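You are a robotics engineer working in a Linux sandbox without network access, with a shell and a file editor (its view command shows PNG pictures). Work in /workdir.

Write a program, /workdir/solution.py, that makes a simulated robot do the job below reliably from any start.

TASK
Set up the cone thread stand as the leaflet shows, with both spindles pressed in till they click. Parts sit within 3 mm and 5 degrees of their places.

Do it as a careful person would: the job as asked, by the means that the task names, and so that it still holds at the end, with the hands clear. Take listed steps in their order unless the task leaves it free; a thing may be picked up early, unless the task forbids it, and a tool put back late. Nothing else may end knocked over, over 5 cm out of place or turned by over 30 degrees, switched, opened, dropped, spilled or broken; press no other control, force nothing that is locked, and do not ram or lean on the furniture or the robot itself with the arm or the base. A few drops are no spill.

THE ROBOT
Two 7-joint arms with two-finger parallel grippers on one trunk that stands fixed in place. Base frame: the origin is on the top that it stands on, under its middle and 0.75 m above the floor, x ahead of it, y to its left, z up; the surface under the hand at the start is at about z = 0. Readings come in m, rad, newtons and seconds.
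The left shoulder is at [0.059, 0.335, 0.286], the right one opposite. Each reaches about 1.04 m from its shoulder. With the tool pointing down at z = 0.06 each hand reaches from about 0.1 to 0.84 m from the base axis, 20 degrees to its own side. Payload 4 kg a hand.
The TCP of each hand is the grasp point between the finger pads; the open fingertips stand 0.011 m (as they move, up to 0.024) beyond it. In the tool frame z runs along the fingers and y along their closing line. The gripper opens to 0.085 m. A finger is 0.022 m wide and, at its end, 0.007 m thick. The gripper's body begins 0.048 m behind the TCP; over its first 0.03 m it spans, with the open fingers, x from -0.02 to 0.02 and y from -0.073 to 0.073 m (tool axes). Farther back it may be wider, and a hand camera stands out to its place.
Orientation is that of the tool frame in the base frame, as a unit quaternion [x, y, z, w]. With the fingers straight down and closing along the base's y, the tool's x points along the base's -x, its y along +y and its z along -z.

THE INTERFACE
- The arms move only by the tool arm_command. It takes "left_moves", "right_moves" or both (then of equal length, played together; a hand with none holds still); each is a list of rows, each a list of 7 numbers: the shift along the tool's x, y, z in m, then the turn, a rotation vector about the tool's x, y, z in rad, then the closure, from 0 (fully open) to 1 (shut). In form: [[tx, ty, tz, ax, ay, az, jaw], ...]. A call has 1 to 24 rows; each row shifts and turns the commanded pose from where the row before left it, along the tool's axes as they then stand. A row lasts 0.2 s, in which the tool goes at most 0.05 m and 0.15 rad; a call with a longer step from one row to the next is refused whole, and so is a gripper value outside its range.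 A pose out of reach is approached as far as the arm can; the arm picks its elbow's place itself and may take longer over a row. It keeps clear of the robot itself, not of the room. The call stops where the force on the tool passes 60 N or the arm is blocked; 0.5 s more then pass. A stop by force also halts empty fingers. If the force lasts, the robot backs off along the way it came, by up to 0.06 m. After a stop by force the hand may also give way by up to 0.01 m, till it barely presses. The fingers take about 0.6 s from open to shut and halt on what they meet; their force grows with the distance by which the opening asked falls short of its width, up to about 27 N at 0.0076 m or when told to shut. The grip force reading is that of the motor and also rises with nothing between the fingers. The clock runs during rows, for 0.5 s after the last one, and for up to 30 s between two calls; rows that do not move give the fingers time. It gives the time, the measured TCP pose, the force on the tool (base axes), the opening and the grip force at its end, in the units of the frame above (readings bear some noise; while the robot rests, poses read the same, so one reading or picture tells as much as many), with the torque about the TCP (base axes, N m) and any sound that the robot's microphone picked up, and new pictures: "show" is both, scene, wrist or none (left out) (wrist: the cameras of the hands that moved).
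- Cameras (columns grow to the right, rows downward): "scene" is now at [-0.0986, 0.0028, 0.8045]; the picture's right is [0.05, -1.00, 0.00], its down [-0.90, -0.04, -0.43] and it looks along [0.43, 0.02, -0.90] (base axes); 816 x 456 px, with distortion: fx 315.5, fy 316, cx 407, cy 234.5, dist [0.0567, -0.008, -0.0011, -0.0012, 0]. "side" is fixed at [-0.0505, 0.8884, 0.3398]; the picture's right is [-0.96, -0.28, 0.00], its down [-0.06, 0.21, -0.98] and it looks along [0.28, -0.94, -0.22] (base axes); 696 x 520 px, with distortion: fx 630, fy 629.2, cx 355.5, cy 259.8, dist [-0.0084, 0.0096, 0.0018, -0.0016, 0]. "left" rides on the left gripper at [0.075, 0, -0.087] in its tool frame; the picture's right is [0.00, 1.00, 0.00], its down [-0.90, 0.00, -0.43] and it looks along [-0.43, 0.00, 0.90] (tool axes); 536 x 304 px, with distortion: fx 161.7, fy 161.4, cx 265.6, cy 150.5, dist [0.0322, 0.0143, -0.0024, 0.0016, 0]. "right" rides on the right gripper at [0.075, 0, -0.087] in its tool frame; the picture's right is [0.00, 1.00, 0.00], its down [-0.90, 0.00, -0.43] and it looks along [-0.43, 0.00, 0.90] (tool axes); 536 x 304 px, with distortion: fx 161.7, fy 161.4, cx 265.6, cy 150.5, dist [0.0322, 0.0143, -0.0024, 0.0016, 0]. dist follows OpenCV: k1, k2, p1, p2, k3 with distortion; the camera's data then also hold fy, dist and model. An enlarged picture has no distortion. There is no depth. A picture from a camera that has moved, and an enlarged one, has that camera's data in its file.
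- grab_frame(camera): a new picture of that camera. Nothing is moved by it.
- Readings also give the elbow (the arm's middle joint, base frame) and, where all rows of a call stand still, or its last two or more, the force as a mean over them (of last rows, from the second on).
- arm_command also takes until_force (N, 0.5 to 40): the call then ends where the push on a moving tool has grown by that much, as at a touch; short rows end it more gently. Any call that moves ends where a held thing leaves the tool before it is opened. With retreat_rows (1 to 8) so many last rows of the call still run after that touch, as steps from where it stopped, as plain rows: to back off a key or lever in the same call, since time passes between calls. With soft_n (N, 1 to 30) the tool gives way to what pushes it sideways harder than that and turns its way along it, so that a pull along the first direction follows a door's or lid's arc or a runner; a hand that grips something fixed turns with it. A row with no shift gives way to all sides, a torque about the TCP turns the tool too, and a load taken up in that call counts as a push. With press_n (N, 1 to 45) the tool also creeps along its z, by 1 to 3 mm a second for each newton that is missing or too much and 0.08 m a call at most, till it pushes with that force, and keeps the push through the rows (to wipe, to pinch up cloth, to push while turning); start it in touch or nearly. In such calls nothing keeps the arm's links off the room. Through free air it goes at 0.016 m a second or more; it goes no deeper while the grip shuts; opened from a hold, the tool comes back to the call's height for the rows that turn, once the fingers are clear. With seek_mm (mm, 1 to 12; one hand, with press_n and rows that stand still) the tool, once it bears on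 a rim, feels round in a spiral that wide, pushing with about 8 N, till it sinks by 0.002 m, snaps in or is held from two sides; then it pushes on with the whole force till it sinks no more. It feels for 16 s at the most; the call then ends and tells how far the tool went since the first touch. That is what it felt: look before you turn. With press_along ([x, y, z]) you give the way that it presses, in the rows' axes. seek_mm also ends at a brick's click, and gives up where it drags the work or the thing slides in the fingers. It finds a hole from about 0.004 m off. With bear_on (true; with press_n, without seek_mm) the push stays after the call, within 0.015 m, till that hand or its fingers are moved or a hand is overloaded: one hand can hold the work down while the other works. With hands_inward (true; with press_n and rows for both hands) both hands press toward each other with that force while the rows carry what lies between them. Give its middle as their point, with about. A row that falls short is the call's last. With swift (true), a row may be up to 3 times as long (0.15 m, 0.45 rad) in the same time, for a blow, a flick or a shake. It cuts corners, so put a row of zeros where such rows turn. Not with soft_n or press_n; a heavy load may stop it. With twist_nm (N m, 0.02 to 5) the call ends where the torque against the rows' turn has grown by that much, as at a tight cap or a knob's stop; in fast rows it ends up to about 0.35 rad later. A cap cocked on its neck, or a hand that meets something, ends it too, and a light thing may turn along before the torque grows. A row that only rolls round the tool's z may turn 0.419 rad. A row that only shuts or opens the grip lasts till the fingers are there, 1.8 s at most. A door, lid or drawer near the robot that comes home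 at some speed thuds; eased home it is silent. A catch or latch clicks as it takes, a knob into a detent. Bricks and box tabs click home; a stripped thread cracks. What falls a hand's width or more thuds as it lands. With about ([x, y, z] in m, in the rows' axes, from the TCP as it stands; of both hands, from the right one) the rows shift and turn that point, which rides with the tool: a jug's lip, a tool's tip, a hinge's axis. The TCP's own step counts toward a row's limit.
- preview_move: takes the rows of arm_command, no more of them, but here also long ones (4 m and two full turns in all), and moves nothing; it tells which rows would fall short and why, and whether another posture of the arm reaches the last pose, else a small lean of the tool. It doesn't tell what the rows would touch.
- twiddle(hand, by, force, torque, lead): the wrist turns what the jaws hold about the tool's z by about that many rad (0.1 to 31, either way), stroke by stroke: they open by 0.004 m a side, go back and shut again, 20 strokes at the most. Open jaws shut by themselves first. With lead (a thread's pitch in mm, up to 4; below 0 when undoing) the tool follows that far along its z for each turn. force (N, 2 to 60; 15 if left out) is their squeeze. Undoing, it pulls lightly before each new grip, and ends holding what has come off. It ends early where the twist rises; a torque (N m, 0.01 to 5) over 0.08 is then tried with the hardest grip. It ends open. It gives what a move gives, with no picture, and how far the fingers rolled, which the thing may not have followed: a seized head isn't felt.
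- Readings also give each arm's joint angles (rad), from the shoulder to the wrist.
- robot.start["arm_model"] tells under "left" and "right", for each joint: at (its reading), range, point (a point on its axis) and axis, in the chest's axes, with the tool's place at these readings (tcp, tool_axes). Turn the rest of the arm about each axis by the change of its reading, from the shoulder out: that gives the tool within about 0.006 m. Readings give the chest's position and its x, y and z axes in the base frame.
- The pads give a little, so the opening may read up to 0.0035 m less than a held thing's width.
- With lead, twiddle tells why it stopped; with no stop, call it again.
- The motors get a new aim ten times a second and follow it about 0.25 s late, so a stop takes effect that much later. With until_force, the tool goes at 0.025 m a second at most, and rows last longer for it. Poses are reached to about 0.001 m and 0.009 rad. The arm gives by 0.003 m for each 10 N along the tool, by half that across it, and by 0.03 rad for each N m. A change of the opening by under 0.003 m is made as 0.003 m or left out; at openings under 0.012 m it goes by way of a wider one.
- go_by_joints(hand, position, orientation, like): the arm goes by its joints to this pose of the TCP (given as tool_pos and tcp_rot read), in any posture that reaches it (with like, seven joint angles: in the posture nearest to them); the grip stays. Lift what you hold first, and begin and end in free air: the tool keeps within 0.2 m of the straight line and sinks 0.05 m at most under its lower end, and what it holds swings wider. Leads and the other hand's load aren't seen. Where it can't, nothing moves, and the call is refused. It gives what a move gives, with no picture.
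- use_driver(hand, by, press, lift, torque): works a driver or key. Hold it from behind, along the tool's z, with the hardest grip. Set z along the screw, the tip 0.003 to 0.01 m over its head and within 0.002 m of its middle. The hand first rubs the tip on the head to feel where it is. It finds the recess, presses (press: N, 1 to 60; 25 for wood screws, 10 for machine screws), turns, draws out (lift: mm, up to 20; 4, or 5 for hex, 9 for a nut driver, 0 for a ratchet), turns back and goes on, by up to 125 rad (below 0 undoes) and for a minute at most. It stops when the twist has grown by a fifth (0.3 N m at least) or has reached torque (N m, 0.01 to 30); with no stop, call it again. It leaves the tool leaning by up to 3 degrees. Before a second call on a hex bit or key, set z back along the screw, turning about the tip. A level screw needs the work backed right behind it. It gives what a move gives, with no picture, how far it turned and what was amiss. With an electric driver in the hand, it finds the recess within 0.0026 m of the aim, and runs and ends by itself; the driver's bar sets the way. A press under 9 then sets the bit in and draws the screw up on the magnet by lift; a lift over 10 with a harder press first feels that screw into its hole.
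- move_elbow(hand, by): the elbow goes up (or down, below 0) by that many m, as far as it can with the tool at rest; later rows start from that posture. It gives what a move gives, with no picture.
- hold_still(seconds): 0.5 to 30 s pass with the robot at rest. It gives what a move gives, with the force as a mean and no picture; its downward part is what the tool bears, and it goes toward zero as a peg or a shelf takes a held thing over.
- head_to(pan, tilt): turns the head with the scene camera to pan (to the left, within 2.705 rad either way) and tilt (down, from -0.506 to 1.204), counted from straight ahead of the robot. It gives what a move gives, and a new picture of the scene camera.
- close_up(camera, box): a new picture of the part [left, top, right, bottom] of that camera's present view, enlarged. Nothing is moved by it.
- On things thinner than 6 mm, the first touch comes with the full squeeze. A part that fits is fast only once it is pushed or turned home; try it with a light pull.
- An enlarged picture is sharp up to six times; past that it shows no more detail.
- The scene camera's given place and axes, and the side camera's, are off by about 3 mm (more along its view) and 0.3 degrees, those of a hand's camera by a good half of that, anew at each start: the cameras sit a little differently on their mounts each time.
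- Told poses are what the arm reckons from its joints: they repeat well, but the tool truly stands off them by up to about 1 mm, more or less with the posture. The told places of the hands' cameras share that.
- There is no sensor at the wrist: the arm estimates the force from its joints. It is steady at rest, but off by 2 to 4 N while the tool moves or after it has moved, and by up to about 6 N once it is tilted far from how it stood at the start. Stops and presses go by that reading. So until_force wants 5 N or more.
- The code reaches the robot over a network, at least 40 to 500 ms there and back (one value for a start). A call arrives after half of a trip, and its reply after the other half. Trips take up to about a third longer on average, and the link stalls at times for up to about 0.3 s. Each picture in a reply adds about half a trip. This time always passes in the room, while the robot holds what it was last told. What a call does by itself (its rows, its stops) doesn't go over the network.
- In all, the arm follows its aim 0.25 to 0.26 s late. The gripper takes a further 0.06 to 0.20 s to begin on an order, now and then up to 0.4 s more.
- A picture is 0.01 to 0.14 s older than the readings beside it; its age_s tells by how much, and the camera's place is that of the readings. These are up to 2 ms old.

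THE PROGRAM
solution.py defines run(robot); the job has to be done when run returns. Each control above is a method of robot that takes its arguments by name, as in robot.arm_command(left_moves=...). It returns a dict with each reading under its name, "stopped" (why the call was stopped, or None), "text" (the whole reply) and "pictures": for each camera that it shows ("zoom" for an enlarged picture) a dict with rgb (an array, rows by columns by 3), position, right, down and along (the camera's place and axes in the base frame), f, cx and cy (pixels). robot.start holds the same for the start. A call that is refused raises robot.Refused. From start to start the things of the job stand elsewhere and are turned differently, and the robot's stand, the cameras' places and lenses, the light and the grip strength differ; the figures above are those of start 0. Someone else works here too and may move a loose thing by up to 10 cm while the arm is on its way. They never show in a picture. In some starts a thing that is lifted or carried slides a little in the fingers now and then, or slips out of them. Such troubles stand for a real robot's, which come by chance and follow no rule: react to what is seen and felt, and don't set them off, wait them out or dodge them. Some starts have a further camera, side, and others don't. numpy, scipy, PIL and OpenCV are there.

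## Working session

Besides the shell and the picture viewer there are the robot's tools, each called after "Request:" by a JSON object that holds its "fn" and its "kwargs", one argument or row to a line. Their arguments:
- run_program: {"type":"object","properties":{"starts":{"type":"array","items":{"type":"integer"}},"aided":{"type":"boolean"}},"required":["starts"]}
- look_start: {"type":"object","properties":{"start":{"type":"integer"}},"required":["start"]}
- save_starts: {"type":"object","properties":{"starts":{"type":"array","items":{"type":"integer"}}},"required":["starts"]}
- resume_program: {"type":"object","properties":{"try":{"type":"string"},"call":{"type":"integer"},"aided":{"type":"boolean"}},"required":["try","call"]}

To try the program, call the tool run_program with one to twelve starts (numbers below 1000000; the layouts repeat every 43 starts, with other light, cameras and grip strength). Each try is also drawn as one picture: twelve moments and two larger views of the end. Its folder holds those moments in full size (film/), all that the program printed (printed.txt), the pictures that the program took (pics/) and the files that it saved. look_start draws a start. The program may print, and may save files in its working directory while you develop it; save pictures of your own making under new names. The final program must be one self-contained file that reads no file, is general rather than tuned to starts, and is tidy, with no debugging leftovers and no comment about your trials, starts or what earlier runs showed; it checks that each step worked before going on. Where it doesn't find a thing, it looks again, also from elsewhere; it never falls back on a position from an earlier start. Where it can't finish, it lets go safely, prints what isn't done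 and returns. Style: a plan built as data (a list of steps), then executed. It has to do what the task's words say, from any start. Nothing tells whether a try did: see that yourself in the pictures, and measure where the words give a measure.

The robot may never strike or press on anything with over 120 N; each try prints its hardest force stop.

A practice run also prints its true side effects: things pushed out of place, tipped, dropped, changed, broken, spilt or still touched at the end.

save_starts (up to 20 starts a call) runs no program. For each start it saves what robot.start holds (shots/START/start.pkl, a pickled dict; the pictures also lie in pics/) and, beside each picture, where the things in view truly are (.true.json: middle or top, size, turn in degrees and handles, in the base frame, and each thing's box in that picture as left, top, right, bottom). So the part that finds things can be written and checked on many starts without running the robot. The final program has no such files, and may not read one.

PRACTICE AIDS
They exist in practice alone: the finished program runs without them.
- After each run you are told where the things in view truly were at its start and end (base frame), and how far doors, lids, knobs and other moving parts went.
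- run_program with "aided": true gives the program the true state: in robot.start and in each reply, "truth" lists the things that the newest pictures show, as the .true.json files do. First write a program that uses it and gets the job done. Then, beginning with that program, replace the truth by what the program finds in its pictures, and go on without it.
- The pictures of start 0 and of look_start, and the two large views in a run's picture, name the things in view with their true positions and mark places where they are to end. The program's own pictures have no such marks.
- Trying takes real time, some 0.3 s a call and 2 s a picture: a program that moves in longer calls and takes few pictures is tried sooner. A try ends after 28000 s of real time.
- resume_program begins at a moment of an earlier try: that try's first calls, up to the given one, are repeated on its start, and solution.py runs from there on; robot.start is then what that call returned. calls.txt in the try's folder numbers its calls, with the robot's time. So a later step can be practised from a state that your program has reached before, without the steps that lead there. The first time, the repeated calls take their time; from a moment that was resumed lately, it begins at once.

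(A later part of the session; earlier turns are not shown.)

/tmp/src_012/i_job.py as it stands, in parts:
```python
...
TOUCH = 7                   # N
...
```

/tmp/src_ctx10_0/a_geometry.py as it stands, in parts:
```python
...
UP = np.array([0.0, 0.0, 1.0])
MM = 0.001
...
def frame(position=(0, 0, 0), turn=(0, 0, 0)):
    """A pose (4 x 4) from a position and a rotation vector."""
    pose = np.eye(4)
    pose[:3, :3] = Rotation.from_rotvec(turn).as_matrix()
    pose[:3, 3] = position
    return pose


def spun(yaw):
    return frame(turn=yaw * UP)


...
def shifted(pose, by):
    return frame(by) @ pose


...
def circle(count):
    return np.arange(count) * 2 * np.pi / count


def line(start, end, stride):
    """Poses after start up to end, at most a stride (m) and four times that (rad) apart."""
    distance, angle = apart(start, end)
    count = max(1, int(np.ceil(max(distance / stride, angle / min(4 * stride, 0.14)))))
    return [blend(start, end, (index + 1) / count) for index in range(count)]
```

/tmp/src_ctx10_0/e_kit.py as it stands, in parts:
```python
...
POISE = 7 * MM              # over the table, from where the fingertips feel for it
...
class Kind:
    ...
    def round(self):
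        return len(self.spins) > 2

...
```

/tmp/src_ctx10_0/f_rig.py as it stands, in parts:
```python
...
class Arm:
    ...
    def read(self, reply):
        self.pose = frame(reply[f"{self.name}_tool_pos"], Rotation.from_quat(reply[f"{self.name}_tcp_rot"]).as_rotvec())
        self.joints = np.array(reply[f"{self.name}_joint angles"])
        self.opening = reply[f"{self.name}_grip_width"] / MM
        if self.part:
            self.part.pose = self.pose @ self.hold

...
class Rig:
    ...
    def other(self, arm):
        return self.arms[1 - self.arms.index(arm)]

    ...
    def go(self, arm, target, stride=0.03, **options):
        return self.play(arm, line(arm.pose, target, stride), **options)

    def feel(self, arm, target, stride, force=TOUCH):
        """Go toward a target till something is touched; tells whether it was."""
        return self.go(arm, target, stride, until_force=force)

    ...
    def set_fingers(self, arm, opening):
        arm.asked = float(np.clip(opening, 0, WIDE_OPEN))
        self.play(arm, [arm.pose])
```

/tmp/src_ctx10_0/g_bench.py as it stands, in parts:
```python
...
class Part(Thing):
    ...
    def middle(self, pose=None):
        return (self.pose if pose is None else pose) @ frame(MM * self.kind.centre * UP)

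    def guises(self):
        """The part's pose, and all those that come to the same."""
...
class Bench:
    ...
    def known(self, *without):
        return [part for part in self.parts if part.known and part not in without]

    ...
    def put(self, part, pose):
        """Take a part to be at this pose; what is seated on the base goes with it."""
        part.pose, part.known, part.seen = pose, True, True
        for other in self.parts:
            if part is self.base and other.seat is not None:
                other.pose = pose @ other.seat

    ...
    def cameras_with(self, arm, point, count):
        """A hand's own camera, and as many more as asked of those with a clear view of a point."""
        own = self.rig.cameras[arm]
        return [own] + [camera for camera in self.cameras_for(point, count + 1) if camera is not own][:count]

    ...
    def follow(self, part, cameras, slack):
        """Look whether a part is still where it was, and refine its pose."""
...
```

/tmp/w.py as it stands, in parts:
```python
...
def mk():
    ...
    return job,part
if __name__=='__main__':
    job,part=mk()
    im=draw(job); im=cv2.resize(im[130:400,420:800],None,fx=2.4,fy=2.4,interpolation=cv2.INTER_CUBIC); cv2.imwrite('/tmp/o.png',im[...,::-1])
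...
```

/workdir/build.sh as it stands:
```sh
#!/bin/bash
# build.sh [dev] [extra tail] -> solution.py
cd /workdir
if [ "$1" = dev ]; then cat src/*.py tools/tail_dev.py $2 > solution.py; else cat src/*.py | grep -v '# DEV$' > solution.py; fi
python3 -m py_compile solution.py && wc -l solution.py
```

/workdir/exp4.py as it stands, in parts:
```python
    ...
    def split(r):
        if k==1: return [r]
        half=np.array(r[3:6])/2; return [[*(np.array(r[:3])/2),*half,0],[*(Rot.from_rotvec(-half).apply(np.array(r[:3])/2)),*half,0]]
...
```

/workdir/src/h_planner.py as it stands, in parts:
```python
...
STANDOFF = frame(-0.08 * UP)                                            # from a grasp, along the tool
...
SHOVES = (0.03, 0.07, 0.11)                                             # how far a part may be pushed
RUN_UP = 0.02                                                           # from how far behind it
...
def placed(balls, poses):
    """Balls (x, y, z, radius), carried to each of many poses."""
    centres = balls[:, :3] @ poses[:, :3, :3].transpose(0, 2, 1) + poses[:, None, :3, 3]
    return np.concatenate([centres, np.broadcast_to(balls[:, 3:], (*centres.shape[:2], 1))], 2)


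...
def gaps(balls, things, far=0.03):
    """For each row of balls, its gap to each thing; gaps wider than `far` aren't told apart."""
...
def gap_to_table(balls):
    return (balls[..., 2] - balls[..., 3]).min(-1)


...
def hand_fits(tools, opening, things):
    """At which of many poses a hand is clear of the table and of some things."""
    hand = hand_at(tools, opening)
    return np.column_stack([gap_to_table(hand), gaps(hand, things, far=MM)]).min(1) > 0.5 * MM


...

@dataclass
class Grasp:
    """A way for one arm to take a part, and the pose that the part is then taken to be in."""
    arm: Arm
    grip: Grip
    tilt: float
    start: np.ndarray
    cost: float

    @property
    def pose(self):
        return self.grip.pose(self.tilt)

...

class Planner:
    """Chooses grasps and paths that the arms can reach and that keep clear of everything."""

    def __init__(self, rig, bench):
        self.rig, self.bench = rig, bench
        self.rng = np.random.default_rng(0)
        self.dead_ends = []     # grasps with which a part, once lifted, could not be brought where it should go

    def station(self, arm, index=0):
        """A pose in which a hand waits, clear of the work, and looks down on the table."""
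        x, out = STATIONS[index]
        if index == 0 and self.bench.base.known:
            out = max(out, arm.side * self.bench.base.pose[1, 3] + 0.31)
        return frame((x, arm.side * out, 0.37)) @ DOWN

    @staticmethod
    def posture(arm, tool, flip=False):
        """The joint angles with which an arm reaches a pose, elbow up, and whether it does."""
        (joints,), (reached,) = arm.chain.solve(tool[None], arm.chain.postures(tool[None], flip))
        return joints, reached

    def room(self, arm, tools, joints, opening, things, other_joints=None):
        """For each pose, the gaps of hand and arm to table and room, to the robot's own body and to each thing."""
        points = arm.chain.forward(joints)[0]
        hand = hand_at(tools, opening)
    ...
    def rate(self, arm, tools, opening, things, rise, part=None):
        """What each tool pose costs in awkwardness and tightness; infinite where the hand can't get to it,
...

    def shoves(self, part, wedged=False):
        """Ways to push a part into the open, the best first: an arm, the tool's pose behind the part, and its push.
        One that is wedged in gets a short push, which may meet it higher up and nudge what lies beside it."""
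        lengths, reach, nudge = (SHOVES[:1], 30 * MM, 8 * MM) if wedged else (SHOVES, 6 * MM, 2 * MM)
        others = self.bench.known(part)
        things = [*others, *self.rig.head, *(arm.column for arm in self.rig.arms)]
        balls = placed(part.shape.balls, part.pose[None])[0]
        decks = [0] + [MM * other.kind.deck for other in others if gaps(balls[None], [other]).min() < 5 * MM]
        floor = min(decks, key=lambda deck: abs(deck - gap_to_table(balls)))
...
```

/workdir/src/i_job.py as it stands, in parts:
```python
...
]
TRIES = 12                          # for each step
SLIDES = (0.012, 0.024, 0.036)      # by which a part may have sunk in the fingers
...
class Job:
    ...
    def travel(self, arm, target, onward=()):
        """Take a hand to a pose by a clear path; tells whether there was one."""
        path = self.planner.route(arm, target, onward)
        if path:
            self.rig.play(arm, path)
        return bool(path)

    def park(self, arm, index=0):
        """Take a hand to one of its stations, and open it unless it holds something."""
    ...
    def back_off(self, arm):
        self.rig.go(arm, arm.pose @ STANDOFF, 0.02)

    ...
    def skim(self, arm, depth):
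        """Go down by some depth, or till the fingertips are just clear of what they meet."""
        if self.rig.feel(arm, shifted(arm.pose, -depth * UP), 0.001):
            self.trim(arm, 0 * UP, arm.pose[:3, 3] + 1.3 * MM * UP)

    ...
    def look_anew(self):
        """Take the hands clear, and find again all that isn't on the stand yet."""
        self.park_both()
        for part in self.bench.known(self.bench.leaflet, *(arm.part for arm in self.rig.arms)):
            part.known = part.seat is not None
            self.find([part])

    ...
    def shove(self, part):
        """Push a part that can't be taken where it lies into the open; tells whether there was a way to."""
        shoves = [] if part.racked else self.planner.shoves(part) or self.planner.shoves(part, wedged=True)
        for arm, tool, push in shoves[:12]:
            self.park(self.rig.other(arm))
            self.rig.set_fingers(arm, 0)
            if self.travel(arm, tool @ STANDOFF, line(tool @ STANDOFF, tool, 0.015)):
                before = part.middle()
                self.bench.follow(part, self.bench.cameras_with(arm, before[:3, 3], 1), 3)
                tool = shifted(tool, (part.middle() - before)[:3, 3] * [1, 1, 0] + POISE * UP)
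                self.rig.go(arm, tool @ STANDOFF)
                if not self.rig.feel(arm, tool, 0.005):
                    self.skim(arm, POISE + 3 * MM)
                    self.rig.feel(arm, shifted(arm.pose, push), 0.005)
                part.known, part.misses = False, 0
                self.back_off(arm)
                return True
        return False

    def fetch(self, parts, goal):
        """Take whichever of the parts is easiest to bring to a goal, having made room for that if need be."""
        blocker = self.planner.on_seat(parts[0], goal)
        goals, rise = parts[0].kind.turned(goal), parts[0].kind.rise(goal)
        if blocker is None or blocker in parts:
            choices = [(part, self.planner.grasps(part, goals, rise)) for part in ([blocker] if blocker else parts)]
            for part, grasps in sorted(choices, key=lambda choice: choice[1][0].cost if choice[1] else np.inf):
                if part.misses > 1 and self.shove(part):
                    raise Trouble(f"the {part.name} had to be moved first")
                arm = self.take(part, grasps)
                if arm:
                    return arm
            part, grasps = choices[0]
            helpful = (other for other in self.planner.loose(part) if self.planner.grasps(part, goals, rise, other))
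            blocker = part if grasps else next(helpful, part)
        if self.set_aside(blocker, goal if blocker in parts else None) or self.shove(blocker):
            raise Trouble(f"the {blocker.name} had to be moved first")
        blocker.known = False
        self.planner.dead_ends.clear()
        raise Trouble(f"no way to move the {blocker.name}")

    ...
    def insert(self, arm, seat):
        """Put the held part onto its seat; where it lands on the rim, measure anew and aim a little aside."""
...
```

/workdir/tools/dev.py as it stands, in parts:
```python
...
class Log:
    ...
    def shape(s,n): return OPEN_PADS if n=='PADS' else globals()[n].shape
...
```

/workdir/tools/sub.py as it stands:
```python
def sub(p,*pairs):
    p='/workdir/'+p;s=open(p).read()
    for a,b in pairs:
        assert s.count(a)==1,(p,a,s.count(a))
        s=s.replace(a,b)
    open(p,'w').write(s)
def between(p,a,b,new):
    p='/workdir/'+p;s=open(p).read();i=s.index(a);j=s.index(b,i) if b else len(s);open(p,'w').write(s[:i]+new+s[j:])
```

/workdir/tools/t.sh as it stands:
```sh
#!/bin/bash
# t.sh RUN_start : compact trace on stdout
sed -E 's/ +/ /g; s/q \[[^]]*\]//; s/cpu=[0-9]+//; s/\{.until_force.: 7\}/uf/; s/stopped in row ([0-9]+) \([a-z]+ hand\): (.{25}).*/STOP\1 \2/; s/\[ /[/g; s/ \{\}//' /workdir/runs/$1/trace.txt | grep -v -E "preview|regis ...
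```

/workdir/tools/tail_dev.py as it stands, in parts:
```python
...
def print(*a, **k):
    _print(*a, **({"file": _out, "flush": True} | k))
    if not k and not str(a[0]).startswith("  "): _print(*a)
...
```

View /workdir/runs/037_start16/film.png

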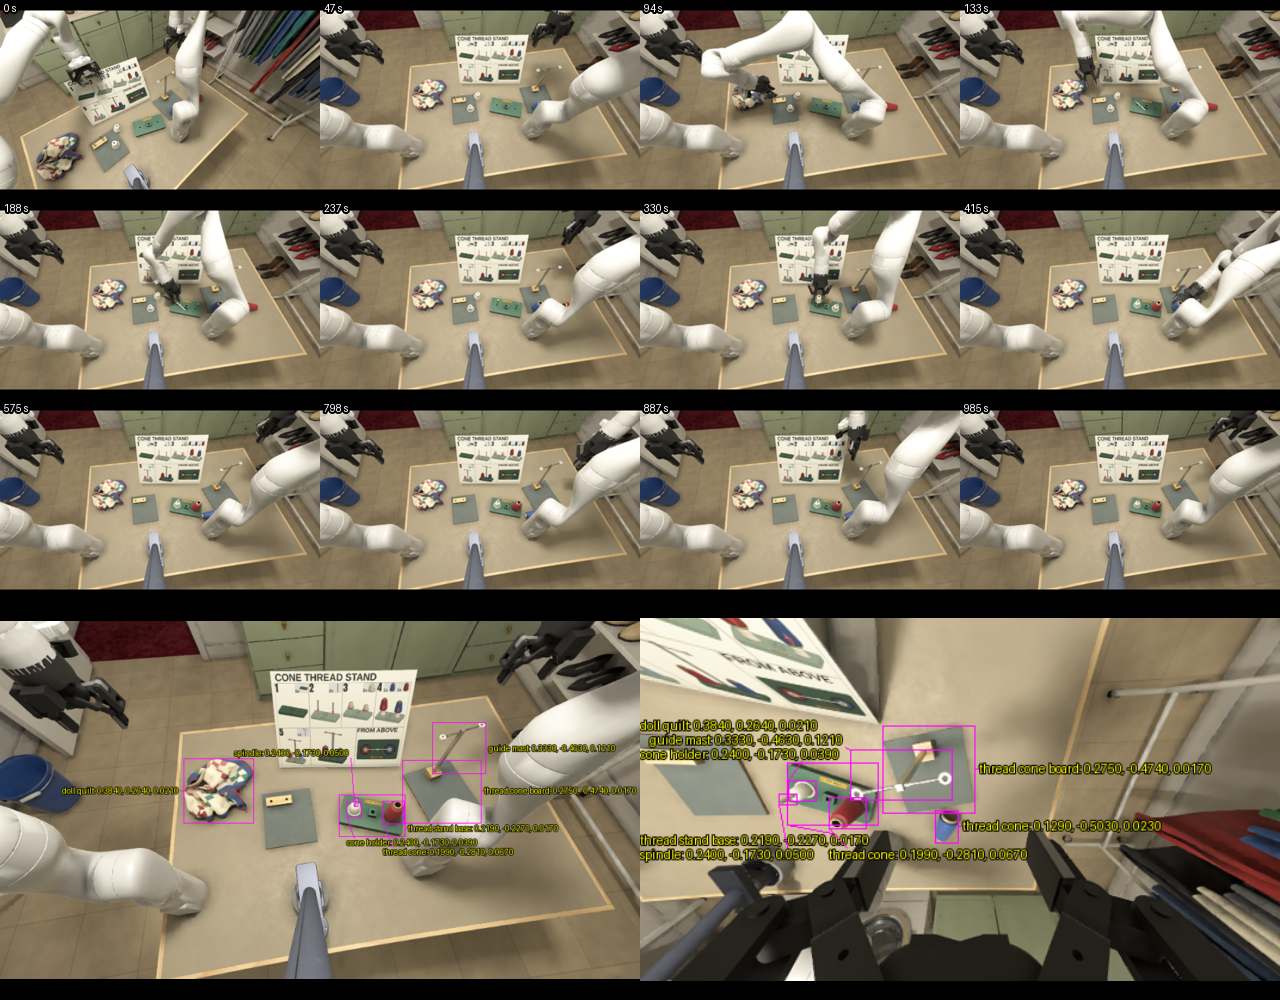

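```bash
cd /workdir && python3 - <<'E'
import sys; sys.path.insert(0,'tools')
from sub import *
between('src/h_planner.py',"    def shoves(self, part, wedged=False):","    @staticmethod\n    def track",'''    def shoves(self, part, rough):
        """Ways to push a part into the open. A rough one may meet it over its foot and nudge what lies beside it."""
        lengths, reach, nudge = (SHOVES[:2], 30 * MM, 8 * MM) if rough else (SHOVES, 6 * MM, 2 * MM)
        others = self.bench.known(part)
        things = [*others, *self.rig.head, *(arm.column for arm in self.rig.arms)]
        balls = placed(part.shape.balls, part.pose[None])[0]
        decks = [0] + [MM * other.kind.deck for other in others if gaps(balls[None], [other]).min() < 5 * MM]
        floor = min(decks, key=lambda deck: abs(deck - gap_to_table(balls)))
        feet = balls[gap_to_table(balls[:, None]) < gap_to_table(balls) + reach]
        pushers = functools.cache(self.pushers)
        for heading, length in itertools.product(circle(16) + np.arctan2(part.pose[1, 2], part.pose[0, 2]), lengths):
            way = spun(heading)[:3, 0]
            slide = np.array([shifted(part.pose, run * way) for run in np.linspace(0, length, 8)])
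            room, end = gaps(placed(part.shape.balls, slide), things), part.middle(slide[-1])[:3, 3]
            jam = (np.minimum(room[0], 3 * MM) - room).max()
            if jam > nudge or end[0] < 0.11 or abs(end[1]) > 0.54:
                continue
            x, y, z, radius = feet[np.argmin(feet[:, :3] @ way - feet[:, 3])]
            level, radius = (max(z - radius, floor), radius) if rough else (floor, feet[:, 3].max())
            tools, push = frame((x, y, level), heading * UP) @ pushers(radius), (length + RUN_UP) * way
            for run in np.arange(0, length + RUN_UP, 0.01):
                tools = tools[hand_fits(shifted(tools, run * way), 0, things)]
            for arm in self.rig.arms:
                costs = np.maximum(self.rate(arm, tools[:60], 0, others, 0, part),
                                   self.rate(arm, shifted(tools[:60], push), 0, others, 0))
                if np.isfinite(costs).any():
                    picks = self.picks(shifted(part.guises(), length * way), part.kind, others)
                    onward = min(20, *(pick[-1].min() for pick in picks))
                    cost = costs.min() + onward + rough * (5 + 100 * length * jam / nudge)
                    yield Shove(arm, tools[costs.argmin()], push, rough, cost)

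''')
sub('src/h_planner.py',('''class Planner:
''','''@dataclass
class Shove:
    """A way for one arm to push a part: the tool's pose behind it, and the shift from there."""
    arm: Arm
    tool: np.ndarray
    push: np.ndarray
    rough: bool
    cost: float


class Planner:
'''))
between('src/i_job.py',"        shoves = [] if part.racked","    def fetch(self",'''        shoves = [] if part.racked else [*self.planner.shoves(part, False), *self.planner.shoves(part, True)]
        for shove in sorted(shoves, key=lambda shove: shove.cost)[:12]:
            arm, tool = shove.arm, shove.tool
            self.park(self.rig.other(arm))
            self.rig.set_fingers(arm, 0)
            if self.travel(arm, tool @ STANDOFF, line(tool @ STANDOFF, tool, 0.015)):
                before = part.middle()
                self.bench.follow(part, self.bench.cameras_with(arm, before[:3, 3], 1), 3)
                tool = shifted(tool, (part.middle() - before)[:3, 3] * [1, 1, 0] + POISE * UP)
                self.rig.go(arm, tool @ STANDOFF)
                if not self.rig.feel(arm, tool, 0.005):
                    self.skim(arm, POISE + 3 * MM)
                    self.rig.feel(arm, shifted(arm.pose, shove.push), 0.005, TOUCH + 8 * shove.rough)
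                part.known, part.misses = False, 0
                self.back_off(arm)
                if shove.rough:
                    self.look_anew()
                return True
        return False

''')
sub('src/i_job.py',("TRIES = 12 ","TRIES = 20 "))
E
cat > /tmp/w3.py <<'E'
exec(open('/tmp/w.py').read().split("if __name__=='__main__':\n")[0])
job,part=mk();L=pickle.load(open('/workdir/runs/037_start16/log.pkl','rb'))
for i in (12,26,42,54,66,111,123,135):
    job.bench.put(part,L['fits'][i]['out'][0]);t=time.time()
    S=sorted([*job.planner.shoves(part,False),*job.planner.shoves(part,True)],key=lambda s:s.cost)
    print(i,part.middle()[:3,3],part.pose[:3,2],len(S),round(time.time()-t,1))
    for s in S[:4]: print('   ',s.arm.name,s.push,s.rough,round(s.cost,1))
E
OMP_NUM_THREADS=1 timeout 500 python3 /tmp/w3.py; cat src/g_bench.py
```

```text
12 [ 0.144 -0.323  0.037] [-0.506  0.828  0.243] 11 2.8
    right [ 0.008 -0.049  0.   ] True 13.6
    right [ 0.026 -0.043  0.   ] True 13.6
    left [ 0.014 -0.089  0.   ] True 14.3
    left [ 0.008 -0.049  0.   ] True 14.7
26 [ 0.143 -0.345  0.024] [-0.267  0.959 -0.094] 4 1.2
    right [ 0.013 -0.048  0.   ] True 15.5
    left [ 0.031 -0.039  0.   ] True 15.6
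    left [ 0.013 -0.048  0.   ] True 16.8
    left [-0.006 -0.05   0.   ] True 17.9
42 [ 0.14  -0.362  0.021] [-0.175  0.979 -0.101] 4 1.7
    right [-0.019 -0.088  0.   ] True 16.1
    right [-0.009  0.049  0.   ] True 29.4
    right [0.049 0.009 0.   ] True 30.0
    right [-0.011 -0.049  0.   ] True 32.2
54 [ 0.146 -0.35   0.025] [ 0.037  0.993 -0.108] 7 2.0
    right [-0.003 -0.09   0.   ] True 17.3
    left [ 0.017 -0.047  0.   ] True 17.8
    right [-0.037 -0.082  0.   ] True 19.0
    left [ 0.031 -0.084  0.   ] True 19.5
66 [ 0.144 -0.372  0.021] [ 0.264  0.962 -0.066] 9 2.2
    right [-0.024 -0.087  0.   ] True 15.3
    right [-0.006  0.05   0.   ] True 28.9
    right [-0.031 -0.039  0.   ] True 30.3
    right [-0.013 -0.048  0.   ] True 31.2
111 [ 0.142 -0.348  0.025] [ 0.116  0.987 -0.111] 5 1.6
    left [ 0.031 -0.039  0.   ] True 20.0
    left [ 0.025 -0.087  0.   ] True 20.7
    left [ 0.056 -0.071  0.   ] True 21.4
    left [ 0.014 -0.048  0.   ] True 32.4
123 [ 0.148 -0.373  0.022] [ 0.368  0.927 -0.067] 16 3.8
    right [-0.033 -0.084  0.   ] True 14.7
    right [ 0.001 -0.09   0.   ] True 16.9
    right [ 0.001 -0.05   0.   ] True 17.2
    right [ 0.02  -0.046  0.   ] True 17.4
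135 [ 0.148 -0.381  0.023] [ 0.425  0.898 -0.116] 24 6.9
    right [ 0.09  -0.004  0.   ] False 6.9
    right [ 0.13  -0.006  0.   ] False 7.6
    right [ 0.05  -0.002  0.   ] False 7.9
    right [-0.039 -0.081  0.   ] True 12.1


# ---------------------------------------------------------------- what is on the table

TABLE_ZONE = ((0.0, -0.72), (0.56, 0.62))       # the least and the greatest x and y
LEAFLET_ZONE = ((0.42, -0.45), (0.72, 0.45))
SURE = 0.56                 # the quality of a fit from which a thing counts as found
FAINT = 0.45                # and from which it counts as seen where it is expected


class Part(Thing):
    """A thing on the table. `homes` are the things, and the poses on them, where it is looked for first."""

    def __init__(self, name, kind, homes=()):
        super().__init__(kind.shape, frame())
        self.name, self.kind, self.homes = name, kind, homes
        self.seen = False       # ever
        self.known = False      # to be at its pose now
        self.seat = None        # its pose on the base, once it sits there
        self.misses = 0         # grasps that have failed since it was last moved

    @property
    def racked(self):
        return self.kind in RODS and lean_of(self.pose) < 0.2

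    def middle(self, pose=None):
        return (self.pose if pose is None else pose) @ frame(MM * self.kind.centre * UP)

    def guises(self):
        """The part's pose, and all those that come to the same."""
        pose = self.pose
        if self.kind.round and lean_of(pose) > 5 * DEG:
            pose = pose @ spun(np.arctan2(-pose[2, 1], -pose[2, 0]))
        poses = self.kind.turned(pose)
        reversal = frame(2 * MM * self.kind.centre * UP) @ DOWN
        return np.concatenate([poses, poses @ reversal]) if self.kind.reversible else poses

    def corners(self, pose=None):
        return carry(self.pose if pose is None else pose, np.concatenate(self.shape.hulls))

    def play(self, pose, slack):
        """How far the part may be from a pose in which it was seen or is expected."""
        if not self.kind.grips:
            return Play((slack, slack, 0.5), (0.1, 0.1, 0.6 * slack), pose)
        tilt = (0.4 if self.kind in RODS and lean_of(pose) < 0.2 else 1.5) * slack
        return Play((slack,) * 3, (tilt, tilt, 0 if self.kind.round else slack), self.middle(pose))


class Bench:
    """Finds the things on the table and keeps track of them."""

    def __init__(self, rig):
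        self.rig = rig
        self.earlier = []       # views of the table from before anything was moved
        self.leaflet, self.base = Part("leaflet", LEAFLET), Part("base", BASE)
        spindle_board, mast_board = Part("spindle board", SPINDLE_BOARD), Part("mast board", MAST_BOARD)
        rack = [(spindle_board, frame(MM * np.array([x, 55, 8]))) for x in (0, -50)]
        self.parts = [self.leaflet, self.base, spindle_board, mast_board,
                      Part("mast", MAST, [(mast_board, frame(MM * np.array([0, 60, 8])))]),
                      Part("spindle", SPINDLE, rack), Part("spindle", SPINDLE, rack),
                      Part("red cone", RED_CONE), Part("blue cone", BLUE_CONE),
                      Part("holder", HOLDER), Part("holder", HOLDER)]

    def known(self, *without):
        return [part for part in self.parts if part.known and part not in without]

    def zone(self, near, far, margin):
        """The zone between two values of x that is by a margin wider than the base and the boards stand."""
        sides = [part.pose[1, 3] for part in self.parts if part.seen and part.kind.deck]
        return (near, min(sides) - margin), (far, max(sides) + margin)

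    def screens(self, part, pose):
        """The solids that may hide some of a part: all those of other things, but for what it may rest on."""
        others = [other for other in self.known(part) if other.seat is None or self.base.known]
        return [hull for hull in hulls_of(others) if hull[:, 2].max() > part.middle(pose)[2, 3] + 0.015]

    def put(self, part, pose):
        """Take a part to be at this pose; what is seated on the base goes with it."""
        part.pose, part.known, part.seen = pose, True, True
        for other in self.parts:
            if part is self.base and other.seat is not None:
                other.pose = pose @ other.seat

    def cameras_for(self, point, count):
        """The cameras that have the clearest view of a point, the nearer the better."""
        def blur(camera):
            local = carry(inverse(camera.pose), point)
            sight = np.linspace(point, camera.pose[:3, 3], 40)[2:-6]
            solids = [solid for arm in self.rig.arms for solid in arm.body()]
            hidden = min(solid.distance(sight).min() for solid in solids) < 0
            outside = (np.abs(local[:2]) * np.diag(camera.lens)[:2] > 0.48 * camera.size * local[2]).any()
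            return np.linalg.norm(local) / camera.lens[0, 0] + hidden + 2 * outside
        cameras = sorted([self.rig.scene, *self.rig.cameras.values()], key=blur)
        return [camera for camera in cameras[:count] if camera is cameras[0] or blur(camera) < 2]

    def cameras_with(self, arm, point, count):
        """A hand's own camera, and as many more as asked of those with a clear view of a point."""
        own = self.rig.cameras[arm]
        return [own] + [camera for camera in self.cameras_for(point, count + 1) if camera is not own][:count]

    def inspect(self, part, pose, cameras, slack):
        """Fit a part, near a pose, to new close views."""
        views = [self.rig.look(camera, part.corners(pose), 0.02) for camera in cameras]
        views = [view for view in views if view]
        return fit(part.shape, pose, views, part.play(pose, slack), self.screens(part, pose)), views

    def settle(self, part, pose, views):
        """Fit a part again and again, each time from where the last fit has left it, for as long as that helps."""
        best = None
        for _ in range(4):
            match = fit(part.shape, pose, views, part.play(pose, 4), self.screens(part, pose))
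            if best and match.likeness < best.likeness + 0.02:
                break
            best, pose = match, match.pose
        return best

    def follow(self, part, cameras, slack):
        """Look whether a part is still where it was, and refine its pose."""
        match, _ = self.inspect(part, part.pose, cameras, slack)
        if match.shown.sum() < GLIMPSE:
            return
        if match.quality < FAINT:
            part.known = False
            raise Trouble(f"the {part.name} is not where it was")
        self.put(part, match.pose)

    def look_down(self, zones):
        """Views of zones of the table, each given as a camera, a middle (x, y) and half a width."""
        views = [self.rig.look(camera, [[x + half, y, 0], [x - half, y, 0], [x, y + half, 0], [x, y - half, 0]])
                 for camera, (x, y), half in zones]
        return [view for view in views if view]

    def overview(self):
        """Views of the whole table from the head, and of what lies under each hand."""
        zones = [(self.rig.scene, (0.27, y), 0.29) for y in (-0.38, 0.22)]
        zones += [(camera, arm.pose[:2, 3] * [0.8, 1], 0.24) for arm, camera in self.rig.cameras.items()]
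        views = self.look_down(zones)
        self.earlier = self.earlier or views
        return views

    def around(self, point):
        return self.look_down([(camera, point[:2], 0.16) for camera in self.cameras_for(point, 2)])

    def guesses(self, part, views):
        """Poses at which a part may be, the likeliest first; those in a home come before all others."""
        yield from (thing.pose @ place for thing, place in part.homes if thing.known)
        ranked = []
        zone = LEAFLET_ZONE if part is self.leaflet else self.zone(0, 0.56, 0.33) if part.seen else TABLE_ZONE
        masks = [other for other in self.known(part) if other.kind.grips and (other.seat is None or self.base.known)
                 or other is self.leaflet]
        in_rack = part.homes and not part.seen
        rests = [rest for rest in part.kind.rests if not in_rack or lean_of(rest) < 0.2]
        for view in views:
            for pose, score in search(part.kind, rests, view, zone, masks, self.earlier if part.seen else []):
                match = fit(part.shape, pose, [view], part.play(pose, 4), self.screens(part, pose))
                ranked.append((self.merit(part, match, [view]) + score, match.pose, view))
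        tried = []
        for merit, pose, view in sorted(ranked, key=lambda guess: -guess[0]):
            if merit > 0.7 and len(tried) < 4 and all(not self.alike(part, pose, other) for other in tried):
                tried.append(pose)
                yield from self.on_top(part, pose, view)
                yield pose

    def on_top(self, part, pose, view):
        """Where else a part seen at a pose may be: nearer to the camera, on top of the base or a board."""
        middle = part.middle(pose)[:3, 3]
        sight = (view.pose[:3, 3] - middle) / (view.pose[2, 3] - middle[2])
        for thing in self.known(part) if part.kind.grips else []:
            raised = shifted(pose, (thing.kind.deck - 4) * MM * sight)
            if thing.kind.deck and thing.distance(part.middle(raised)[:3, 3] * [1, 1, 0] + 4 * MM * UP) < 5 * MM:
                yield raised

    def merit(self, part, match, views):
        """How well a match looks like the part. A lying rod must end where it should, unlike the edge of a board."""
        if part.kind.badge:
            return match.likeness + 0.25 * (badge_share(part.kind, match.pose, views) - 0.5)
        if part.kind is not SPINDLE or lean_of(match.pose) < 0.2:
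            return match.likeness

        def runs_on(share):
            beyond = [match.pose @ frame(side * share * 2 * MM * part.kind.centre * UP) for side in (-1, 1)]
            return max(fit(part.shape, pose, views, Play((0.3,) * 3, (0.2,) * 3, pose)).likeness for pose in beyond)

        return match.likeness - max(runs_on(1) - 0.4, 0) - 1.5 * max(runs_on(0.25) + 0.12 - match.likeness, 0)

    @staticmethod
    def alike(part, a, b):
        distance, angle = apart(part.middle(a), part.middle(b))
        return distance < 0.012 and (a[:3, 2] @ b[:3, 2] > 0.97 if part.kind.round else angle < 0.2)

    def taken(self, part, pose):
        """Whether another thing of its sort is already known to be there."""
        return any(bool(other.kind.grips) == bool(part.kind.grips) and (other.seat is None or other.kind is part.kind)
                   and apart(part.middle(pose), other.middle())[0] < (0.015 if part.kind.grips else 0.08)
                   for other in self.known(part))

    def buried(self, part, pose):
        """Whether a part at this pose would be inside the base or a board."""
        return any(other.distance(part.middle(pose)[:3, 3]) < -2 * MM for other in self.known(part) if other.kind.deck)

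    def spot(self, part, views):
        """Search views for a part and check each guess from close by; tells whether it was found."""
        best, found = SURE, None
        for pose in self.guesses(part, views):
            if self.taken(part, pose):
                continue
            cameras = [self.rig.scene] if part is self.leaflet else self.cameras_for(part.middle(pose)[:3, 3], 2)
            match, close = self.inspect(part, pose, cameras, 4)
            if part.kind is MAST and lean_of(match.pose) > 0.5:
                ways = (match.pose, match.pose @ frame(MAST_LENGTH * MM * UP) @ DOWN)
                match = max((self.settle(part, way, close) for way in ways), key=lambda way: way.likeness)
            merit = self.merit(part, match, close)
            if merit > best and not self.taken(part, match.pose) and not self.buried(part, match.pose):
                best, found = merit, (match, close)
            if found and (best > SURE + 0.08 or part.kind in RODS and lean_of(found[0].pose) < 0.2):
                break
        if found:
            self.put(part, self.right_way_round(part.kind, *found))
        if found and part is self.base:
            self.register(self.rig.look(self.rig.scene, part.corners(), 0.02))
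        return bool(found)

    @staticmethod
    def right_way_round(kind, match, views):
        """A match's pose, turned end for end if the thing's badge is on the other side."""
        if not kind.badge:
            return match.pose
        return max(match.pose, match.pose @ spun(np.pi), key=lambda pose: badge_share(kind, pose, views))

    def register(self, view):
        """Shift a view so that the base lies in it just where it is taken to be; tells whether that worked."""
        slack = 2.5 + view.doubt / MM
        pose, view.doubt = self.base.pose, 0
        match = fit(BASE.shape, pose, [view], Play((slack,) * 3, (0.3, 0.3, 0.8), pose), self.screens(self.base, pose))
        if match.quality < SURE:
            return False
        mended = pose @ inverse(match.pose) @ view.pose
        if view.camera is self.rig.scene:
            view.camera.mend, view.camera.doubt = inverse(view.camera.mount) @ mended, 2 * MM
        view.pose, view.doubt = mended, 0.15 * MM + np.linalg.norm(match.spread[:2]) / 2
        return True

    def gauge(self, part, arm, play, slides=()):
        """Measure a part on or just over the base, against the base, from all sides that show it.
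        If it isn't as expected, it is sought with more play, and lower by each of the slides."""
        ring = [carry(frame((*part.pose[:2, 3], 0.02), heading * UP), (0.04, 0, 0)) for heading in circle(8)]
        window = np.vstack([np.minimum(part.corners(), (1, 1, 0.15 if part is arm.part else 1)), ring])
        views = [self.rig.look(camera, window, 0.005) for camera in self.cameras_with(arm, part.pose[:3, 3], 2)]
        views = [view for view in views if view and self.register(view)]
        if not views:
            self.base.known = False
            raise Trouble("the base is not where it was")
        matches = []
        for scale, slide in ((1, 0), (3, 0), *((2, slide) for slide in slides)):
            wider = Play(scale * np.array(play.shift), scale * np.array(play.turn), play.pivot)
            start = shifted(part.pose, -slide * UP)
            matches.append(fit(part.shape, start, views, wider, self.screens(part, start)))
            if matches[-1].quality > SURE:
                break
        return max(matches, key=lambda match: match.quality - 0.05 * (match is not matches[0]))
```

```bash
cd /workdir && python3 tools/mkresume.py 036_start16 5 "blue cone" && ./build.sh dev /tmp/exp.py
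```

```text
2158 solution.py
```

Request:
{"fn": "resume_program", "kwargs": {
  "try": "036_start16",
  "call": 297
}}

```text
start 16: the program ran to its end; ended at 829 s after 261 calls; force stops 0; side effects: none; picture: runs/038_start16/film.png
truly, at the start (base frame, m): thread stand base middle [0.219, -0.227, 0.017], turned 69.0 degrees; cone holder middle [0.328, -0.061, 0.023], turned -98.0 degrees; thread cone middle [0.158, -0.617, 0.023], turned -30.0 degrees; cone holder middle [0.245, -0.003, 0.027], turned 46.0 degrees; thread cone middle [0.183, -0.408, 0.051], turned 161.0 degrees; guide mast middle [0.315, -0.445, 0.121], turned -90.0 degrees; spindle middle [0.31, 0.085, 0.051], turned -90.0 degrees; spindle middle [0.31, 0.035, 0.051], turned -90.0 degrees; thread stand leaflet middle [0.513, -0.174, 0.133], turned -98.0 degrees; thread cone board middle [0.255, -0.445, 0.017], turned -90.0 degrees; spindle board middle [0.255, 0.035, 0.012], turned -90.0 degrees
truly, at the end (base frame, m): thread stand base middle [0.219, -0.227, 0.017], turned 69.0 degrees; cone holder middle [0.24, -0.173, 0.039], turned 165.0 degrees; thread cone middle [0.198, -0.28, 0.067], turned -10.0 degrees; cone holder middle [0.198, -0.281, 0.039], turned 85.0 degrees; thread cone middle [0.242, -0.174, 0.067], turned -51.0 degrees; guide mast middle [0.219, -0.227, 0.12], turned 69.0 degrees; spindle middle [0.24, -0.173, 0.05], turned -143.0 degrees; doll quilt middle [0.384, 0.264, 0.021], its own corners [[0.357, 0.3, 0.001], [0.293, 0.168, 0.013], [0.444, 0.176, 0.001], [0.398, 0.353, 0.005]], 28% lying open; thread cone board middle [0.28, -0.507, 0.017], turned -62.0 degrees
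set the blue cone on the right holder: the blue cone had to be moved first
set the blue cone on the right holder: the left arm fell short: out of reach
set the blue cone on the right holder: the blue cone had to be moved first
set the blue cone on the right holder: the blue cone had to be moved first
set the blue cone on the right holder: the blue cone slipped out of the fingers
done: set the blue cone on the right holder
done: stand the mast in its socket, eyes over the cones
```

```bash
cd /workdir && bash tools/t.sh 038_start16 | grep -v -E "q0\.[01234]" | grep -E "BOARD|until_force|uf|BLUE|holder:|short|reach" | cut -c1-190 | head -60
```

```text
 fit12 spot BLUE_CONE ['s7', 'r8'] q0.60/0.60 [0.62 0.57] [0.8 0.7] at [165.3 -358. 27.2] moved [0.2 -0.2 2.9] lean 75.8
 fit14 follow BLUE_CONE ['r11', 's12'] q0.66/0.64 [0.73 0.58] [0.6 0.56] at [161.2 -359.4 22.6] moved [-4.1 -1.3 -4.6] lean 74.9
#23 t=463  right 16 uf [0.1247, -0.2434, 0.0629] F [-0.3, -0.4, 0.6] w 0.0  
#24 t=466  right 11 uf [0.1243, -0.2434, 0.0533] F [-1.2, -1.9, 1.2] w 0.0  
#25 t=468  right 10 {'until_force': 15} [0.1315, -0.2927, 0.0535] F [-1.0, 1.6, 0.4] w 0.0  
 fit33 spot SPINDLE_BOARD ['s20', 'l21'] q0.79/0.78 [0.8 0.77] [1. 1.] at [256.2 35.3 -0.8] moved [-0.8 0. -0.5] lean 0.0
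 fit42 spot MAST_BOARD ['s24', 'r25'] q0.81/0.70 [0.73 0.86] [0.58 0.94] at [266.9 -462.8 -0.3] moved [-0.4 -0.3 -0.1] lean 0.1
set the blue cone on the right holder: the blue cone had to be moved first
 fit53 spot BLUE_CONE ['s34', 'r35'] q0.64/0.64 [0.67 0.61] [0.62 0.62] at [154.3 -386.1 27.7] moved [0.7 -1.6 -1.3] lean 95.5
 fit54 spot BLUE_CONE ['s36', 'l37'] q0.52/0.51 [0.58 0.34] [0.56 0.19] at [118.5 -306.2 25.8] moved [-3.6 2.5 4.6] lean 65.3
 fit58 follow BLUE_CONE ['l44', 's45'] q0.57/0.57 [0.54 0.6 ] [0.56 0.54] at [153.9 -385.8 27.6] moved [-0.4 0.3 -0.1] lean 94.1
#72 t=526  left 16 uf [0.1168, -0.2801, 0.0565] F [1.0, -0.7, 0.9] w 0.0  
#73 t=529  left 11 uf [0.1167, -0.2797, 0.0465] F [1.3, -1.5, 0.0] w 0.0  
#74 t=531  left 10 {'until_force': 15} [0.133, -0.2998, 0.0469] F [-0.8, 1.5, -0.3] w 0.0  ["left hand out of reach, approached as far as the arm can: row 6 (row 6: the arm would meet the ro
set the blue cone on the right holder: the left arm fell short: out of reach
 fit60 follow BLUE_CONE ['r48', 's49'] q0.56/0.56 [0.43 0.7 ] [0.65 0.58] at [152.7 -395. 32.9] moved [-1.2 -9.3 5.2] lean 101.1
#88 t=567  right 17 uf [0.1489, -0.3047, 0.055] F [0.1, -1.9, -1.6] w 0.0  
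#89 t=570  right 11 uf [0.1499, -0.3048, 0.0446] F [0.0, -2.4, -2.1] w 0.0  
#90 t=574  right 18 {'until_force': 15} [0.1395, -0.3948, 0.0453] F [-0.4, 1.8, -0.5] w 0.0  
 fit79 spot SPINDLE_BOARD ['s57', 'l58'] q0.77/0.77 [0.77 0.77] [1. 1.] at [256. 34.9 -0.9] moved [-0.9 0.8 -0.5] lean 0.0
 fit88 spot MAST_BOARD ['s61', 'r62'] q0.82/0.74 [0.73 0.87] [0.5 0.95] at [280.9 -505.8 -0.2] moved [-0.2 -0.4 0. ] lean 0.1
set the blue cone on the right holder: the blue cone had to be moved first
 fit95 spot BLUE_CONE ['r71', 'l72'] q0.68/0.68 [0.67 0.71] [0.88 0.42] at [144.4 -471.8 26. ] moved [-3.4 0.7 -3. ] lean 95.9
 fit97 follow BLUE_CONE ['r75', 'l76'] q0.60/0.55 [0.54 0.7 ] [0.66 0.41] at [143.9 -472.3 27.3] moved [-0.5 -0.5 1.3] lean 97.2
#130 t=622  right 8 uf [0.1427, -0.4679, 0.0584] F [0.8, -1.3, -2.5] w 0.0792  
 fit98 follow BLUE_CONE ['r77'] q0.55/0.43 [0.55] [0.57] at [144.4 -472.9 27.4] moved [0.5 -0.5 0.1] lean 97.8
#133 t=625  right 8 uf [0.1333, -0.4437, 0.0288] F [1.2, -1.5, -1.3] w 0.0792  
 fit99 follow BLUE_CONE ['r78'] q0.63/0.59 [0.63] [0.52] at [145.4 -474.7 25.1] moved [1.1 -1.9 -2.3] lean 90.3
#135 t=627  right 1 uf [0.1342, -0.4461, 0.029] F [0.6, -0.8, -2.1] w 0.0792  
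#141 t=668  right 23 uf [0.4462, -0.4392, 0.0277] F [-0.2, -1.0, -0.9] w 0.0525  STOP21 the force on the tool cha
set the blue cone on the right holder: the blue cone had to be moved first
 fit101 follow BLUE_CONE ['r81', 's82'] q0.64/0.64 [0.61 0.67] [1. 1.] at [461. -464.6 29. ] moved [-0.9 1.7 2.2] lean 96.1
#152 t=684  right 8 uf [0.4471, -0.4409, 0.0719] F [0.0, -0.4, -1.5] w 0.0792  
 fit102 follow BLUE_CONE ['r83'] q0.54/0.53 [0.54] [1.] at [460.7 -464.4 26.8] moved [-0.3 0.2 -2.1] lean 95.0
#155 t=688  right 9 uf [0.4423, -0.4328, 0.0316] F [0.5, -1.0, -0.2] w 0.0792  
 fit103 follow BLUE_CONE ['r84'] q0.53/0.52 [0.53] [1.] at [460.6 -464.7 27.6] moved [-0.1 -0.3 0.7] lean 95.8
#157 t=689  right 1 uf [0.4431, -0.4344, 0.0318] F [0.3, -1.3, -0.9] w 0.0792  
#164 t=710  right 22 uf [0.3568, -0.1044, 0.0259] F [-1.1, 0.0, 0.3] w 0.0351  STOP20 the held thing left the t
set the blue cone on the right holder: the blue cone slipped out of the fingers
 fit113 spot BLUE_CONE ['s89', 'r90'] q0.66/0.65 [0.66 0.65] [1. 1.] at [232. -89.7 28.9] moved [-0.3 0.5 0.4] lean 94.7
 fit115 follow BLUE_CONE ['r93', 's94'] q0.73/0.73 [0.8 0.67] [1. 1.] at [231.5 -88.6 28.8] moved [-0.5 1.1 -0.1] lean 95.1
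#185 t=738  right 8 uf [0.3034, -0.0976, 0.0652] F [0.5, -0.9, 0.5] w 0.0771  
 fit116 follow BLUE_CONE ['r95'] q0.85/0.85 [0.85] [1.] at [231.6 -88.2 29.9] moved [0. 0.4 1.1] lean 96.7
#188 t=741  right 8 uf [0.2823, -0.1009, 0.0315] F [1.5, -1.1, 0.3] w 0.0771  
 fit117 follow BLUE_CONE ['r96'] q0.81/0.81 [0.81] [0.93] at [231.3 -88.2 29.9] moved [-0.3 -0. -0. ] lean 97.1
#197 t=756  right 5 uf [0.2471, -0.1802, 0.1584] F [-0.5, -1.9, -3.8] w 0.0473  
 fit122 gauge BLUE_CONE ['s100', 'l101'] q0.74/0.72 [0.75 0.71] [0.91 0.37] at [240.5 -172.3 106.2] moved [-1.5 1.4 -0. ] lean 0.6
#201 t=759  right 3 uf [0.2472, -0.1817, 0.1466] F [-0.4, -1.1, -3.0] w 0.0473  
#202 t=760  right 1 uf [0.2472, -0.1814, 0.1477] F [-0.4, -0.8, -3.2] w 0.0473  
#203 t=761  right 1 uf [0.2472, -0.1814, 0.1476] F [-0.4, -0.7, -3.2] w 0.0473  
 fit126 gauge BLUE_CONE ['s103', 'l104'] q0.70/0.69 [0.72 0.67] [0.9 0.38] at [240.9 -173. 96. ] moved [0.1 0.2 0.5] lean 0.3
#207 t=763  right 1 uf [0.2481, -0.1826, 0.1465] F [-0.8, -0.5, -3.1] w 0.0473  
#208 t=764  right 1 uf [0.247, -0.1814, 0.1463] F [-0.9, -1.3, -2.7] w 0.0473  
#209 t=765  right 1 uf [0.2471, -0.1815, 0.1463] F [-0.9, -1.3, -2.8] w 0.0473  
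#210 t=766  right 1 uf [0.2481, -0.1828, 0.1472] F [-1.0, -1.2, -3.5] w 0.0473  
#211 t=768  right 8 uf [0.2481, -0.1822, 0.1352] F [0.5, -2.5, -3.2] w 0.0473  
#212 t=771  right 11 {'until_force': 10} [0.2484, -0.1822, 0.0812] F [0.5, -2.0, -3.9] w 0.0461  
#213 t=773  right 9 uf [0.2488, -0.1821, 0.0802] F [1.1, -1.8, -2.8] w 0.0461  STOP4 the force on the tool cha
 fit130 gauge BLUE_CONE ['r105', 's106', 'l107'] q0.67/0.67 [0.72 0.73 0.57] [1. 1. 0.96] at [242.9 -174.1 24.5] moved [1.9 -0.7 -0. ] lean 0.1
#225 t=788  right 8 uf [0.3434, -0.4978, 0.2593] F [0.9, -1.4, -1.3] w 0.0397  
```

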